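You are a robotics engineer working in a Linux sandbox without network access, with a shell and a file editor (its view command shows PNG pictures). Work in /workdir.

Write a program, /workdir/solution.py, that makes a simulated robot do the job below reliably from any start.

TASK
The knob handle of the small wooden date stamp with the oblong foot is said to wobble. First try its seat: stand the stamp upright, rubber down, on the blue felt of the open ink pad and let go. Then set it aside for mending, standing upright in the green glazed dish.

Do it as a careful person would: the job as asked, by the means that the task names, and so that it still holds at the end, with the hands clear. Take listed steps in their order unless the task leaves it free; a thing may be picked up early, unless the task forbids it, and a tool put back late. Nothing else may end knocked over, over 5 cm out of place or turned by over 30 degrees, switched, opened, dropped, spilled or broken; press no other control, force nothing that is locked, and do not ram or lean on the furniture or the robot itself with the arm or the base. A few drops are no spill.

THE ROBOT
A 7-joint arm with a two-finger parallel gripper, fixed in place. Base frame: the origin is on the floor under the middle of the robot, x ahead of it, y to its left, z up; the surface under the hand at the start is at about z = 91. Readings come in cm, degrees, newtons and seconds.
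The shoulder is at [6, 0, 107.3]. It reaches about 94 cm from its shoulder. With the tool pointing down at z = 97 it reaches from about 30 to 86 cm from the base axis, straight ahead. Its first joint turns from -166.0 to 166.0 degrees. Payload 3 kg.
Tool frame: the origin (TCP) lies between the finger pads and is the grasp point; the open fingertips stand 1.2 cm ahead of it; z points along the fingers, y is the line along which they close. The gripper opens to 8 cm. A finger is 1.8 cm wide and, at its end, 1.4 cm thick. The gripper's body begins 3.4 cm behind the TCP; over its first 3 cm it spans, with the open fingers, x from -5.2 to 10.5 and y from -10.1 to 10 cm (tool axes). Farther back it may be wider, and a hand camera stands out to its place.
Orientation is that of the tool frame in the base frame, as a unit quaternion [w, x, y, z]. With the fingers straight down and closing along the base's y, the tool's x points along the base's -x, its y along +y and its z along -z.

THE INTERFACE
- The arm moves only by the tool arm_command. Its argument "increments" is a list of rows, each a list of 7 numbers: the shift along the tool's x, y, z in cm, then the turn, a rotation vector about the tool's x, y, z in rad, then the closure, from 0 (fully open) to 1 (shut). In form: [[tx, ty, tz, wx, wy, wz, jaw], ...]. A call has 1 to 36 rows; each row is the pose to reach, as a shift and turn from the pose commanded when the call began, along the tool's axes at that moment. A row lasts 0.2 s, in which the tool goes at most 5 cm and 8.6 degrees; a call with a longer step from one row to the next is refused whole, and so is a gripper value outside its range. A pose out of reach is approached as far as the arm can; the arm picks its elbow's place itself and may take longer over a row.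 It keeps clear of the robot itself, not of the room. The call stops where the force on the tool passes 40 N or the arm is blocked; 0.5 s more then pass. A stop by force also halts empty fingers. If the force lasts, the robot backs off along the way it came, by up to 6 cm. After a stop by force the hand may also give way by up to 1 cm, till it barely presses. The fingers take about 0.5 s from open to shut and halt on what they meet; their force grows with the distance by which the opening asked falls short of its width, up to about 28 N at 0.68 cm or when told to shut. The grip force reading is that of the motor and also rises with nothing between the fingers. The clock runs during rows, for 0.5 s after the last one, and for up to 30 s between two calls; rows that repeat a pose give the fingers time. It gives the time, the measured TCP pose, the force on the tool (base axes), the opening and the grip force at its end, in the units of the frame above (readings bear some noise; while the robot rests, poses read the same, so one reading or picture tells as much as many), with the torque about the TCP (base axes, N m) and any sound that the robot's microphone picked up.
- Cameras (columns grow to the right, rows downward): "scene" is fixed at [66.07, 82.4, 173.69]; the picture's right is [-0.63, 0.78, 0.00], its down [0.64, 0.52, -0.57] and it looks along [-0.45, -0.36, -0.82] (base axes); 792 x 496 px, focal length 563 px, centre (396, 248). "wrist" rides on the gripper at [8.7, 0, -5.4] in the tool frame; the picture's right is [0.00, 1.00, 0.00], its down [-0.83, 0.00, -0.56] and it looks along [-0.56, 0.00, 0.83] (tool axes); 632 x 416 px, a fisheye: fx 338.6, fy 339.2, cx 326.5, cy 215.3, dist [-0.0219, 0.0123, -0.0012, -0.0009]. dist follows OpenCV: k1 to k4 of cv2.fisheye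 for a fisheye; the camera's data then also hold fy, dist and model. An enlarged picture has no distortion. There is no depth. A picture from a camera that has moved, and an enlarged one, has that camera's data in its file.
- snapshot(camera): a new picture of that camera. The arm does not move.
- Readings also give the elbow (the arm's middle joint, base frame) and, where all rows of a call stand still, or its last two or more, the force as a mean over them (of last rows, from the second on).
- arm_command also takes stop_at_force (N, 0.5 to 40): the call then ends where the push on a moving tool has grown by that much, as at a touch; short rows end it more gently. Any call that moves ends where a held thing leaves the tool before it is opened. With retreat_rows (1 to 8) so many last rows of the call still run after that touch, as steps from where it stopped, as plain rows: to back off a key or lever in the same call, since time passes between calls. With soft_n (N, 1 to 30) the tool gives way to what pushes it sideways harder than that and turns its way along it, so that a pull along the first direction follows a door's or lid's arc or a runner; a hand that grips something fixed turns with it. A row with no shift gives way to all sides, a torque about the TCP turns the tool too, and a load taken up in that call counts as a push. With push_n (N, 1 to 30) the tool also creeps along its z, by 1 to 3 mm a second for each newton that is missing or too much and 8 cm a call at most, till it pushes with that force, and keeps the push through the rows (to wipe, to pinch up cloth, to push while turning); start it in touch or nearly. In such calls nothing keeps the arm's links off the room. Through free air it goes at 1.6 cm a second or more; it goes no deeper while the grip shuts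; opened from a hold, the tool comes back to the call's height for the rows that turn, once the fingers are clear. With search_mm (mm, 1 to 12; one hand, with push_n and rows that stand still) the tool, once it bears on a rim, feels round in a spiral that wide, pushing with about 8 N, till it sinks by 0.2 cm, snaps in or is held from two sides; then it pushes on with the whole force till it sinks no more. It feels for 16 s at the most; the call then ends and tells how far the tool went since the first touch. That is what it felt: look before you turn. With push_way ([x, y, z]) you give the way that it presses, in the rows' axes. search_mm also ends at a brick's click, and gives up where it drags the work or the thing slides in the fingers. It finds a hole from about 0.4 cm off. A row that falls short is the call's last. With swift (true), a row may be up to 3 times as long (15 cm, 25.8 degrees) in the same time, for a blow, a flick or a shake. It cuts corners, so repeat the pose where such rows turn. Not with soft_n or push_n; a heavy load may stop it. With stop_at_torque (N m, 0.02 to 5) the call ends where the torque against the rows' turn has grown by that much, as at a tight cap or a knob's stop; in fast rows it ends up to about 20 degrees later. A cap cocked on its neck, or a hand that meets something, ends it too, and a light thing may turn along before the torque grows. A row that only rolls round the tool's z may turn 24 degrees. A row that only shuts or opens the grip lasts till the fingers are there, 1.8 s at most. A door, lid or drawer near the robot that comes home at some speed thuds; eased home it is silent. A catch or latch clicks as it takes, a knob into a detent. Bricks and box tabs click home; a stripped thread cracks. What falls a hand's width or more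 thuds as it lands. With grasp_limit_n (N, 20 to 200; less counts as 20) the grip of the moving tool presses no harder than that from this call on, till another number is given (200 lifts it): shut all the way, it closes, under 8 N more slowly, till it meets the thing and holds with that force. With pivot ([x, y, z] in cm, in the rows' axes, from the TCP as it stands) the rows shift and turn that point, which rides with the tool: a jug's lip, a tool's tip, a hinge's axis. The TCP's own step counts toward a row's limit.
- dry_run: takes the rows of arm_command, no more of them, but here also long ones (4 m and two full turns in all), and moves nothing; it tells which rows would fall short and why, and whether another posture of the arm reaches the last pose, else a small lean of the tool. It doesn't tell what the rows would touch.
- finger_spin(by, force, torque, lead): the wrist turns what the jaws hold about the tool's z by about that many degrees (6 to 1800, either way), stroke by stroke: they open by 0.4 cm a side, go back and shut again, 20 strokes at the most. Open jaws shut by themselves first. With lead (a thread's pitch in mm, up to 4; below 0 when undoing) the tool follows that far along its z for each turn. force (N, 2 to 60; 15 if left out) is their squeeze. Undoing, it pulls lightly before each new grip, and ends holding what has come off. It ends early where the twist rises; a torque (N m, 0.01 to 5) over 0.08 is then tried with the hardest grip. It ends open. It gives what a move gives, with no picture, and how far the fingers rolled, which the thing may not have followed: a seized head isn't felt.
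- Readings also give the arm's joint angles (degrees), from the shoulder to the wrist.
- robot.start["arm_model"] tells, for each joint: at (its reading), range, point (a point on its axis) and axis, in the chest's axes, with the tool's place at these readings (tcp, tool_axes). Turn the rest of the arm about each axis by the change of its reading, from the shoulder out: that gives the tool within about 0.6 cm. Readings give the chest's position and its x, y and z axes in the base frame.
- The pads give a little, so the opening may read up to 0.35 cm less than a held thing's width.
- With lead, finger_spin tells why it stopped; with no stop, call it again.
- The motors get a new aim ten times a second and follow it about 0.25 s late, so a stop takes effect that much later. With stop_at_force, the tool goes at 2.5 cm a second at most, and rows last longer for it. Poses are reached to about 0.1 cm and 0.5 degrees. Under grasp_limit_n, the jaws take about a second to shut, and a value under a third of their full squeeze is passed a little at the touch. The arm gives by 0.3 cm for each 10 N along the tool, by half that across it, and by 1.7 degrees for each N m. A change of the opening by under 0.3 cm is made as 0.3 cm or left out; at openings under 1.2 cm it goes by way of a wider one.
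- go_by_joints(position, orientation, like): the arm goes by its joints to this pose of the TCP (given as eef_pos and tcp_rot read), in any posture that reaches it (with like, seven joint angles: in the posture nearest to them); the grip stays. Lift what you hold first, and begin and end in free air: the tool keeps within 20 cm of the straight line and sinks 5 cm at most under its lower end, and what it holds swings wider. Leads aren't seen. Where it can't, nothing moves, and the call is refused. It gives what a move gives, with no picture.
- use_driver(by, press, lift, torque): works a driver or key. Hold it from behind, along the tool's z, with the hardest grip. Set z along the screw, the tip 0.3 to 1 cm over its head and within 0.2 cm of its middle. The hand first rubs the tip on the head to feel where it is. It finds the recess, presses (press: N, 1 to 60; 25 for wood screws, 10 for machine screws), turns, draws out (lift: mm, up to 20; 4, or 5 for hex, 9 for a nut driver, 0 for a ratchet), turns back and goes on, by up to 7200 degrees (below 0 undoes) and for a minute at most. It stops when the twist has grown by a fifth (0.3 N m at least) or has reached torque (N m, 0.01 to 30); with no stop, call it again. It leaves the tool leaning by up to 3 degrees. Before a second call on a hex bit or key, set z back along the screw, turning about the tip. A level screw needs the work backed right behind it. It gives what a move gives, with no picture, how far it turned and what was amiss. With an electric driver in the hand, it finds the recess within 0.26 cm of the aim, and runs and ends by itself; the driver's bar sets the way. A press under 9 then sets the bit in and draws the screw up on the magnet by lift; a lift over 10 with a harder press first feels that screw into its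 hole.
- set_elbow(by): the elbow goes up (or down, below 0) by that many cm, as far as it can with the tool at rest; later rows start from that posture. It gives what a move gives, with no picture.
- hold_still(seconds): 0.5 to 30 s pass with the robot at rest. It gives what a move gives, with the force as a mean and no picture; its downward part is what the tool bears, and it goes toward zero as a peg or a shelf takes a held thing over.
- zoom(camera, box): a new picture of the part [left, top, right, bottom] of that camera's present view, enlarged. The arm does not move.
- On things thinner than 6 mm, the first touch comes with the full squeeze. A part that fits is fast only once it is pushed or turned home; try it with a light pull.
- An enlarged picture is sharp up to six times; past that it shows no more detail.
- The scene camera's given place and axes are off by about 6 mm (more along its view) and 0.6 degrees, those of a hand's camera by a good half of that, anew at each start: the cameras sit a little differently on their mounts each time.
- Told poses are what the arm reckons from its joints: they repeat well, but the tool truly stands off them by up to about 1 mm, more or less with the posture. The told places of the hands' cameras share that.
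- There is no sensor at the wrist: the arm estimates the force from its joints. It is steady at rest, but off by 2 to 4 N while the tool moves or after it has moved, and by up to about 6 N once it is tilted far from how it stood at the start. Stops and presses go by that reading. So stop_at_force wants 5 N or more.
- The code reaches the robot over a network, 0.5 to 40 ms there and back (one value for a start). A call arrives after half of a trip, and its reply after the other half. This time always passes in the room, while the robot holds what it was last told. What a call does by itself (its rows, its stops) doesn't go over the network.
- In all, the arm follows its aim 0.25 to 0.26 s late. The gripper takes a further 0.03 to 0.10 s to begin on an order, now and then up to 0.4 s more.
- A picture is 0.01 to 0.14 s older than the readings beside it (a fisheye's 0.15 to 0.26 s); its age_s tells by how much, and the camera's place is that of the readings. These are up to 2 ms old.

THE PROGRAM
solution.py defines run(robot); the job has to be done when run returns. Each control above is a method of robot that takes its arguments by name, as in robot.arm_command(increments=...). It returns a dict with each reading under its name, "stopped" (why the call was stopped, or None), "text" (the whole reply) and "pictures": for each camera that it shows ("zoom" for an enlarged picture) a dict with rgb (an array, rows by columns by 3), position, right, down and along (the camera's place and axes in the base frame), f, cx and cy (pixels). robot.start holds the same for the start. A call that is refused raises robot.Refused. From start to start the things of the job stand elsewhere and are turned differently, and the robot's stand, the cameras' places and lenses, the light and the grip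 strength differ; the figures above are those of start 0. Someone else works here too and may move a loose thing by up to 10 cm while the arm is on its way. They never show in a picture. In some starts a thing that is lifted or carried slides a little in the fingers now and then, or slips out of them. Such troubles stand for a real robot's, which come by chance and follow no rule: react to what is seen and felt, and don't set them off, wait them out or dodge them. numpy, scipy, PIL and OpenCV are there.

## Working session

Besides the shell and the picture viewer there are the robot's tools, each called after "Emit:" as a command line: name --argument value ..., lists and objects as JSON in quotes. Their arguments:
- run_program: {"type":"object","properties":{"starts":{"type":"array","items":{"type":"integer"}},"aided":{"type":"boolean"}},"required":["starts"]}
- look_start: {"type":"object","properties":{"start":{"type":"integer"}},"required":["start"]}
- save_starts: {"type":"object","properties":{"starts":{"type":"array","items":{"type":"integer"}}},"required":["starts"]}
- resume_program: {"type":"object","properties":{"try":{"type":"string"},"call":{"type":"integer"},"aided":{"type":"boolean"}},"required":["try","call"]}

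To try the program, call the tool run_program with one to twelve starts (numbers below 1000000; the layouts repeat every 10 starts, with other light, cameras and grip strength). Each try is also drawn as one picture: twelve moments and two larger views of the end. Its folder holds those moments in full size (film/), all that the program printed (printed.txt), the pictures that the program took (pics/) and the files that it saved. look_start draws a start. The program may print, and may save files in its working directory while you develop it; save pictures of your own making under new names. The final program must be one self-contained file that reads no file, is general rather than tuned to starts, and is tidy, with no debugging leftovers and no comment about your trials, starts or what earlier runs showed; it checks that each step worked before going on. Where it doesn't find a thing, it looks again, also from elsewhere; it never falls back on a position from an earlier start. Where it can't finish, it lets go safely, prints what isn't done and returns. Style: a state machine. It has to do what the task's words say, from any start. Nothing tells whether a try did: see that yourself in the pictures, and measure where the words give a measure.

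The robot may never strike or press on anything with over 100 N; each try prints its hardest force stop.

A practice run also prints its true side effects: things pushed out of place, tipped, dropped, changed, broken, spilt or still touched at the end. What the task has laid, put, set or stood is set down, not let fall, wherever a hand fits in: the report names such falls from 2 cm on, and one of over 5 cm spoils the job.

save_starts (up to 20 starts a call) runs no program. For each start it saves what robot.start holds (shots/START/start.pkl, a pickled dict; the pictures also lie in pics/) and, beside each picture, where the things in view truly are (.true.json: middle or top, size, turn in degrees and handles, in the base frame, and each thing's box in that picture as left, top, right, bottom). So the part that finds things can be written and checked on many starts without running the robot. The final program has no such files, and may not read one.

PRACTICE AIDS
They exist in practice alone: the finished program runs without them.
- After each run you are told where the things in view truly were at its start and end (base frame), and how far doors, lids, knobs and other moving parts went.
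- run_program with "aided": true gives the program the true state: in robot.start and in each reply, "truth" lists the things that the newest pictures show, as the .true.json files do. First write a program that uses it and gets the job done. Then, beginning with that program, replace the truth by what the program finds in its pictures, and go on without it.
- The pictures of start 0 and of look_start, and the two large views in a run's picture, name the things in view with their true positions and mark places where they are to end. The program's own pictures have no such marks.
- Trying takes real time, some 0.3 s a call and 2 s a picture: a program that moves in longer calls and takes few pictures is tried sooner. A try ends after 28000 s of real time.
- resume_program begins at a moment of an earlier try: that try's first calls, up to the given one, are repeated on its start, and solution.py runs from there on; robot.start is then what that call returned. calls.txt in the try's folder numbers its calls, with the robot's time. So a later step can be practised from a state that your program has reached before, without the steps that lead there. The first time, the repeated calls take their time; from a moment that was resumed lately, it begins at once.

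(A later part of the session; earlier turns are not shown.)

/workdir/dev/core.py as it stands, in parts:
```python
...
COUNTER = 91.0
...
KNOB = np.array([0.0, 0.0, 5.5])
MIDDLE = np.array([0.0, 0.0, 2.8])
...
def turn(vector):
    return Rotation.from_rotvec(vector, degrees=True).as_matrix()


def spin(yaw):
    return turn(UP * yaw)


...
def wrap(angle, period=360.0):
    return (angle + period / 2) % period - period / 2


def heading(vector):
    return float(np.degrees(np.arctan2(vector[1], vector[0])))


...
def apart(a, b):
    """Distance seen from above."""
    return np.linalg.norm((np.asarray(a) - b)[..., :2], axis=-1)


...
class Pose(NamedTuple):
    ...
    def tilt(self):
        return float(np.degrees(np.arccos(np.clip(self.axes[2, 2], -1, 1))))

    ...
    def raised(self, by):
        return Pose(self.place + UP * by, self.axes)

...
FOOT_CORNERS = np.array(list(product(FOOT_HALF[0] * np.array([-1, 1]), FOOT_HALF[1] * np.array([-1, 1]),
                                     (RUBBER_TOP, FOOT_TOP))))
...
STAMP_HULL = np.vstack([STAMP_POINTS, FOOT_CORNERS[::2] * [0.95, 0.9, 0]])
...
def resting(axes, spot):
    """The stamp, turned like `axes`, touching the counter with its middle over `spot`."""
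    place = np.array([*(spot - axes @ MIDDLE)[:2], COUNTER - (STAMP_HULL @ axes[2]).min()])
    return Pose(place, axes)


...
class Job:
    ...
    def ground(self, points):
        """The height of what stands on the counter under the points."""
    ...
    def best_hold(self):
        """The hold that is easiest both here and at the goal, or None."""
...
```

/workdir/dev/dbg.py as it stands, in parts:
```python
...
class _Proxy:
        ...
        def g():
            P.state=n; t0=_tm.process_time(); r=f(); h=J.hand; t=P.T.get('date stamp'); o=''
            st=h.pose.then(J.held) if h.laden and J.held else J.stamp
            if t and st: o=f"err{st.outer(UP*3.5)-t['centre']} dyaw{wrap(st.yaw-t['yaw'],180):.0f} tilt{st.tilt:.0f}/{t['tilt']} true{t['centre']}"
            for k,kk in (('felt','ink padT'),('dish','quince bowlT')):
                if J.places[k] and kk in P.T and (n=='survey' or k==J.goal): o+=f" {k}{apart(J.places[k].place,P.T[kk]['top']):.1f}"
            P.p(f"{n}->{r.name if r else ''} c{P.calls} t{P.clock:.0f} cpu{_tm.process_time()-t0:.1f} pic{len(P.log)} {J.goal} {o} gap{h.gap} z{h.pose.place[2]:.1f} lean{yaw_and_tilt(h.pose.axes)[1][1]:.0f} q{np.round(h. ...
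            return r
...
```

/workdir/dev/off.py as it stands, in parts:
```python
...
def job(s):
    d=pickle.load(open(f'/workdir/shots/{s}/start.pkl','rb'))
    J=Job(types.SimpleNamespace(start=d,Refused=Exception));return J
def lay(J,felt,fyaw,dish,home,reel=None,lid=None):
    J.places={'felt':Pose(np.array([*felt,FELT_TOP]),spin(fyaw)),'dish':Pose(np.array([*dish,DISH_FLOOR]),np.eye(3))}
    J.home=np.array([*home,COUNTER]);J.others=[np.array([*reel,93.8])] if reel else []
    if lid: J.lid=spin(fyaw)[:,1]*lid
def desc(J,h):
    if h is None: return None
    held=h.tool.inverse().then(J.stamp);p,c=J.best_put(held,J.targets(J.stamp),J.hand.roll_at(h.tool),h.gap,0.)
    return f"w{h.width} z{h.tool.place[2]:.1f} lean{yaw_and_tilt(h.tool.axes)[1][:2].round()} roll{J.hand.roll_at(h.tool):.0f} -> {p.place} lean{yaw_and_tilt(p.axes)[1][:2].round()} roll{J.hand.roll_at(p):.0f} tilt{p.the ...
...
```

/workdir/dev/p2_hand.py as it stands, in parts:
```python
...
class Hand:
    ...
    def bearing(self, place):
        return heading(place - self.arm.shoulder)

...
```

View /workdir/dev/a.png

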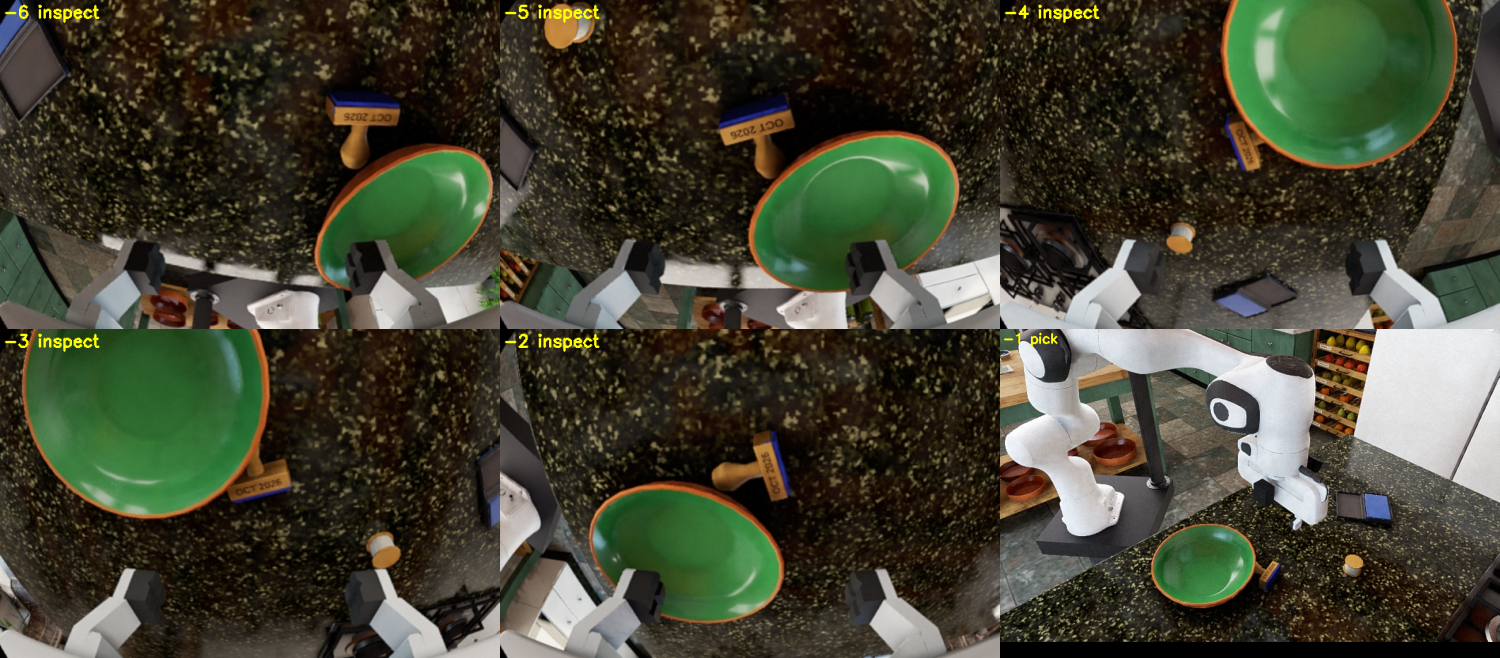

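```bash
cd /workdir && python - <<'E'
import glob,re,numpy as np
for f in sorted(glob.glob('runs/*/trace.txt')):
    L=open(f).read().split('\n')
    for i,l in enumerate(L):
        if 'held thing left' in l:
            p=np.array(eval(re.findall(r'\] (\[[-\d., ]+\]) \[',l)[0]))
            nxt=[m for m in L[i+1:i+5] if m.startswith('slipped')]
            prv=[m for m in L[max(0,i-6):i] if '->' in m][-1]
            if not nxt or 'true' not in nxt[0]: continue
            t=np.array(eval(re.findall(r'true(\[.*?\])',nxt[0])[0])); tilt=re.findall(r'tilt(\d+)/(\d+)',nxt[0])[0]
            print(f.split('/')[1],re.findall(r'row (\d+)',l),prv.split()[0],nxt[0].split()[5],re.findall(r'gap[\d.]+',prv),re.findall(r'lean-?\d+',nxt[0]),f"z{p[2]:.1f} went {np.linalg.norm((t-p)[:2]):.1f} endz{t[2]} tilt{tilt}")
E
```

```text
008_start8 ['5'] carry->CARRY counter ['gap2.64'] ['lean30'] z100.7 went 9.1 endz92.5 tilt('0', '91')
008_start8 ['3'] inspect->PICK felt ['gap8.0'] ['lean42'] z101.0 went 9.3 endz92.5 tilt('0', '91')
008_start8 ['3'] inspect->PICK felt ['gap8.0'] ['lean42'] z101.0 went 9.2 endz93.2 tilt('0', '113')
008_start9 ['11'] pick->CARRY dish ['gap2.64'] ['lean30'] z105.0 went 4.5 endz94.5 tilt('3', '0')
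009_start10 ['14'] pick->CARRY dish ['gap2.64'] ['lean-0'] z105.0 went 8.8 endz92.5 tilt('1', '91')
009_start10 ['7'] inspect->PICK counter ['gap8.0'] ['lean-0'] z105.0 went 8.6 endz94.5 tilt('90', '0')
009_start11 ['9'] pick->CARRY dish ['gap2.72'] ['lean-0'] z105.0 went 14.6 endz92.9 tilt('2', '106')
009_start11 ['5'] inspect->PICK counter ['gap7.99'] ['lean0'] z102.8 went 2.6 endz92.5 tilt('106', '91')
011_start11 ['16'] pick->CARRY felt ['gap2.65'] ['lean0'] z101.1 went 8.8 endz92.5 tilt('4', '91')
011_start11 ['5'] inspect->PICK counter ['gap7.98'] ['lean-15'] z100.7 went 1.3 endz92.5 tilt('86', '91')
011_start11 ['4'] inspect->PICK counter ['gap7.99'] ['lean-15'] z99.1 went 0.6 endz92.5 tilt('87', '91')
011_start11 ['10'] pick->CARRY counter ['gap2.7'] ['lean12'] z105.0 went 9.2 endz92.5 tilt('64', '91')
011_start11 ['5'] inspect->PICK counter ['gap7.99'] ['lean-15'] z100.4 went 0.6 endz92.5 tilt('89', '91')
011_start11 ['7'] inspect->PICK counter ['gap7.99'] ['lean-15'] z103.5 went 8.4 endz92.5 tilt('88', '91')
011_start11 ['4'] inspect->PICK counter ['gap7.99'] ['lean-0'] z99.0 went 0.6 endz92.5 tilt('88', '91')
011_start11 ['7'] inspect->PICK counter ['gap7.98'] ['lean-0'] z104.9 went 8.9 endz93.2 tilt('87', '113')
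011_start11 ['5'] inspect->PICK counter ['gap7.99'] ['lean-0'] z104.9 went 12.9 endz92.5 tilt('112', '91')
011_start13 ['1'] pick->CARRY dish ['gap1.48'] ['lean-0'] z105.0 went 0.7 endz95.9 tilt('3', '0')
011_start15 ['13'] pick->CARRY felt ['gap2.72'] ['lean0'] z101.0 went 5.4 endz94.5 tilt('1', '0')
011_start15 ['3'] inspect->PICK felt ['gap7.99'] ['lean-0'] z101.0 went 0.5 endz94.5 tilt('0', '0')
011_start15 ['3'] inspect->PICK felt ['gap7.99'] ['lean-0'] z101.1 went 7.6 endz92.5 tilt('0', '91')
011_start15 ['7'] pick->CARRY felt ['gap2.72'] ['lean0'] z101.2 went 6.3 endz93.3 tilt('1', '115')
011_start15 ['7'] inspect->PICK counter ['gap7.99'] ['lean-15'] z105.0 went 9.5 endz93.2 tilt('111', '113')
011_start15 ['6'] inspect->PICK counter ['gap7.99'] ['lean-15'] z102.6 went 7.5 endz92.5 tilt('111', '91')
016_start28 ['12'] pick->CARRY dish ['gap1.9'] ['lean35'] z105.1 went 2.6 endz93.2 tilt('1', '113')
017_start34 ['11'] pick->CARRY counter ['gap2.02'] ['lean-30'] z105.0 went 8.4 endz92.5 tilt('1', '91')
017_start34 ['7'] inspect->PICK counter ['gap7.98'] ['lean-24'] z104.3 went 1.2 endz94.5 tilt('89', '0')
018_start49 ['8'] pick->CARRY dish ['gap2.11'] ['lean20'] z102.9 went 8.8 endz93.2 tilt('3', '113')
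019_start52 ['18'] pick->CARRY felt ['gap1.88'] ['lean35'] z99.8 went 5.1 endz92.5 tilt('1', '91')
019_start52 ['11'] pick->CARRY counter ['gap2.38'] ['lean-6'] z105.0 went 12.5 endz92.5 tilt('43', '91')
019_start52 ['5'] inspect->PICK counter ['gap7.99'] ['lean-24'] z100.8 went 2.0 endz92.5 tilt('87', '91')
027_start658 ['14'] pick->CARRY dish ['gap1.85'] ['lean35'] z102.7 went 37.8 endz1.5 tilt('0', '91')
027_start668 ['14'] pick->CARRY dish ['gap2.26'] ['lean35'] z102.9 went 9.2 endz92.5 tilt('1', '91')
```

```bash
cd /workdir && cat dev/mc.py; cat dev/x_moved.py | head -40; ls runs/027_start668/film
```

```text
import sys;sys.path.insert(0,'dev')
from off import *
LAY={0:((2.0,72.4),-171,(57.4,41.7),(33.7,47.2),(25,66.7)),1:((.2,69.4),3,(56.2,35.7),(34.2,32.8),(49.1,64.1)),2:((49.6,75.9),65,(73.8,53.2),(34.6,40.9),(57.8,62.4)),
3:((16,54.1),-101,(67.5,38.5),(37.7,29.5),(51.9,66)),4:((34.2,69.8),-125,(58,19.9),(45.8,42),None),5:((46,48.8),1,(66.2,-13),(51.6,8.7),(62.4,15)),6:((21.9,74.6),-15,(70.8,41.9),(40.6,43.6),(52.5,53.6)),
9:((16,83),91,(55.6,41),(18.7,39.1),(32,60.2)),7:((49.3,77.2),46,(69.9,53.4),(47.9,40.1),(59.5,73.7)),8:((12.5,89.4),173,(38.5,46.5),(15.1,63.6),(33.9,79.3))}
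if __name__=='__main__':
  rng=np.random.default_rng(int(sys.argv[1]));t0=time.time();n=0;bad=0
  while time.time()-t0<float(sys.argv[2]):
    k=rng.choice(list(LAY));J=job(k);lay(J,*LAY[k],lid=1)
    f,d=J.places['felt'].place,J.places['dish'].place
    a,b=(J.home,f) if rng.random()<.5 else (f,d)
    p=a+(b-a)*np.clip(rng.uniform(-.1,1.1),0,1)+spin(rng.uniform(0,360))@[rng.uniform(2,10),0,0]
    tip=[[91,0,0],[0,113,0],[0,0,0]][rng.choice(3,p=[.55,.3,.15])]
    st=resting(spin(rng.uniform(0,360))@turn(tip),p);where='counter'
    if apart(p,d)<9: st=resting(st.axes,d+(p-d)*.25).raised(.7);where='dish'
    else:
        pts=st.outer(STAMP_HULL);g=J.ground(pts)
        if (g>COUNTER+.01).all() and g.max()<93: st=st.raised(1.45);where='pad'
        elif (pts[:,2]<g-.05).any(): continue
    J.stamp=st;J.goal='counter' if st.tilt>8 else 'dish' if a is f else 'felt'
    t=time.time();h=J.best_hold();n+=1
    if h is None and J.goal!='counter': J.goal='counter';h=J.best_hold();where+='*'
    if h is None or len(sys.argv)>3 or '*' in where: print(k,where,f"tilt{st.tilt:.0f} r{apart(p,J.hand.arm.shoulder):.0f} dishd{apart(p,d):.0f} head{wrap(heading(st.axes[:,2])-J.hand.bearing(p)):.0f}",desc(J,h),f"{time.time()-t:.0f}s")
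    bad+=h is None
  print(n,bad)

def _pre(J,P):
    """dev: pretend that the goal was moved, by shifting what the program believes"""
    rng=np.random.default_rng(int(abs(P.start['pictures']['wrist']['cx'])*1000)%100000)
    done=set(); late=rng.random()<.35
    def corrupt():
        g=J.goal
        if g in done or g=='counter': return
        done.add(g)
        for _ in range(50):
            d=spin(rng.uniform(0,360))[:,0]*rng.uniform(4,10)
            if apart(J.places[g].place+d,J.hand.arm.shoulder)<89: break
        R=spin(rng.uniform(-25,25)) if g=='felt' else np.eye(3)
        for D in (J.places,J.from_afar):
            if g in D: D[g]=Pose(D[g].place+d,R@D[g].axes)
        P.p('CORRUPT',g,d,'late' if late else '')
    pick,carry,measure,sv=J.pick,J.carry,J.measure,J.scene_view
    blind=[False]
    def p2():
        r=pick()
        if r is State.CARRY and J.goal not in done and J.goal!='counter':
            corrupt(); blind[0]=late and J.goal=='felt'; first[0]=True
        return r
    first=[False]
    def c2():
        r=carry(); first[0]=False
        if r is not State.CARRY: blind[0]=False
        return r
    J.pick,J.carry=p2,c2
    J.measure=lambda v,n: True if blind[0] or first[0] else measure(v,n)
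00_0s.png
01_6s.png
02_24s.png
03_36s.png
04_43s.png
05_54s.png
06_71s.png
07_80s.png
08_88s.png
09_100s.png
10_119s.png
11_123s.png
```

```bash
cd /workdir && cat dev/off.py; cat > dev/mc2.py <<'E'
import sys;sys.path.insert(0,'dev')
from off import *; from mc import LAY
def outer(z): return np.interp(z-COUNTER,[0,0.7,2,4,6.2,6.3],[5.6,6.3,8.3,10,11,0])
rng=np.random.default_rng(int(sys.argv[1]));t0=time.time();n=0;bad=0;kind=sys.argv[3]
while time.time()-t0<float(sys.argv[2]):
    k=rng.choice(list(LAY));J=job(k);lay(J,*LAY[k],lid=1)
    f,d=J.places['felt'].place,J.places['dish'].place
    tip=[[91,0,0],[0,113,0],[0,0,0]][rng.choice(3,p=[.6,.3,.1])]; ax=spin(rng.uniform(0,360))@turn(tip)
    if kind=='rim':
        u=spin(heading(f-d)+rng.normal()*35)[:,0]
        for r in np.arange(7,20,.2):
            st=resting(ax,d+u*r);pts=st.outer(STAMP_HULL)
            if (apart(pts,d)>outer(pts[:,2])).all() and apart(st.outer(KNOB),d)>outer(st.outer(KNOB)[2])+1: break
        st=resting(ax,d+u*(r+rng.exponential(1.5)))
    elif kind=='reel':
        if LAY[k][4] is None: continue
        c=np.array([*LAY[k][4],COUNTER]);u=spin(rng.uniform(0,360))[:,0]
        for r in np.arange(9,0,-.2):
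            st=resting(ax,c+u*r);pts=np.vstack([st.outer(STAMP_HULL),st.outer(np.linspace(FOOT_CORNERS[:4],FOOT_CORNERS[4:],7).reshape(-1,3))])
            if (apart(pts,c)<2.1).any(): break
        st=resting(ax,c+u*(r+.2+rng.exponential(1)))
        if apart(st.place,d)<15: continue
    elif kind=='dish':
        st=resting(ax,d+spin(rng.uniform(0,360))[:,0]*rng.uniform(0,2.5)).raised(.75)
    elif kind=='pad':
        st=resting(ax,f+spin(rng.uniform(0,360))[:,0]*rng.uniform(0,13));pts=st.outer(STAMP_HULL);g=J.ground(pts)
        if (g>COUNTER+.01).mean()>.7 and g.max()<93: st=st.raised(1.45)
        elif (pts[:,2]<g-.05).any(): continue
    J.stamp=st;J.goal='counter' if st.tilt>8 else 'dish';p=st.outer(MIDDLE)
    t=time.time();h=J.best_hold();n+=1;w=''
    if h is None and J.goal!='counter': J.goal='counter';h=J.best_hold();w='*'
    if h is None or len(sys.argv)>4: print(k,w,f"tilt{st.tilt:.0f} r{apart(p,J.hand.arm.shoulder):.0f} dishd{apart(p,d):.1f} head{wrap(heading(st.axes[:,2])-J.hand.bearing(p)):.0f} out{wrap(heading(st.axes[:,2])-heading(p-d)):.0f}",desc(J,h),f"{time.time()-t:.0f}s")
    bad+=h is None
print(kind,n,'bad',bad)
E
export OMP_NUM_THREADS=1 OPENBLAS_NUM_THREADS=1; (python dev/mc2.py 1 100 rim > /tmp/a; python dev/mc2.py 1 100 dish >> /tmp/a) & (python dev/mc2.py 1 100 reel > /tmp/b; python dev/mc2.py 1 100 pad >> /tmp/b); wait; cat /tmp/a /tmp/b
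```

```text
import sys,time;sys.path.insert(0,'dev')
from core import *
import pickle,types
from data import *
np.set_printoptions(precision=2,suppress=True,linewidth=200)
def job(s):
    d=pickle.load(open(f'/workdir/shots/{s}/start.pkl','rb'))
    J=Job(types.SimpleNamespace(start=d,Refused=Exception));return J
def lay(J,felt,fyaw,dish,home,reel=None,lid=None):
    J.places={'felt':Pose(np.array([*felt,FELT_TOP]),spin(fyaw)),'dish':Pose(np.array([*dish,DISH_FLOOR]),np.eye(3))}
    J.home=np.array([*home,COUNTER]);J.others=[np.array([*reel,93.8])] if reel else []
    if lid: J.lid=spin(fyaw)[:,1]*lid
def desc(J,h):
    if h is None: return None
    held=h.tool.inverse().then(J.stamp);p,c=J.best_put(held,J.targets(J.stamp),J.hand.roll_at(h.tool),h.gap,0.)
    return f"w{h.width} z{h.tool.place[2]:.1f} lean{yaw_and_tilt(h.tool.axes)[1][:2].round()} roll{J.hand.roll_at(h.tool):.0f} -> {p.place} lean{yaw_and_tilt(p.axes)[1][:2].round()} roll{J.hand.roll_at(p):.0f} tilt{p.then(held).tilt:.0f} c{c:.0f}"
if __name__=='__main__':
    J=job(11);lay(J,(0.2,69.4),2,(56.2,35.7),(34.2,32.8),(49.1,64.1))
    J.stamp=Pose(np.array([7.43,61.39,92.32]),spin(-6)@turn([-89,0,0]));J.goal='counter'
    for lid in (0,1):
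        J.lid=spin(2)[:,1]*lid
        H=fallen_holds(J.stamp);T=J.targets(J.stamp);print(len(H),len(T),J.free_spots())
        print([(h.width,round(h.tool.place[2],1),J.visit_strain([h.tool],h.gap)[0].round()) for h in H if h.width>4][:8])
        t=time.time();print(desc(J,J.best_hold()),time.time()-t)
    n=0
    for e in logs('009*'):
        if e['cam']=='wrist' and 'ink padT' in e['T'] and 'ink pad' in e['T']:
            v=View(e['pic']);v.hide(*Pose(*e['pose']).outer(finger_points(e['gap'])));f=find_felt(v)
            if f and e['gap']>5 and apart(f.place,v.camera.place)<1.2*(v.camera.place[2]-92.4):
                l=find_lid(v,f);print('-' if l is None else '+' if l@(np.array(e['T']['ink pad']['centre'])-e['T']['ink padT']['top'])>0 else 'X',end='')
2 * tilt0 r97 dishd12.7 head-42 out-71 None 0s
8  tilt91 r63 dishd12.2 head-166 out142 None 0s
5  tilt113 r62 dishd12.5 head-76 out-156 None 0s
1  tilt91 r57 dishd12.2 head-38 out-142 None 0s
2  tilt113 r89 dishd13.3 head55 out-19 None 0s
9  tilt113 r63 dishd12.1 head-63 out-155 None 0s
2  tilt113 r94 dishd12.9 head31 out-19 None 0s
2  tilt113 r85 dishd13.1 head12 out-78 None 0s
8  tilt113 r63 dishd12.4 head-174 out129 None 0s
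6  tilt91 r80 dishd13.5 head132 out59 None 0s
7  tilt91 r83 dishd15.0 head163 out76 None 0s
5  tilt91 r53 dishd11.8 head-11 out-140 None 0s
2  tilt113 r98 dishd15.6 head-178 out144 None 0s
2  tilt113 r96 dishd15.6 head45 out-2 None 0s
rim 50 bad 14
dish 31 bad 0
7 * tilt0 r95 dishd27.7 head-56 out-113 None 1s
8  tilt91 r92 dishd40.8 head178 out156 None 0s
reel 37 bad 2
9  tilt91 r94 dishd66.7 head-175 out142 None 0s
2  tilt113 r98 dishd31.3 head34 out-24 None 0s
8  tilt91 r97 dishd56.9 head-117 out-149 None 0s
pad 45 bad 3
```

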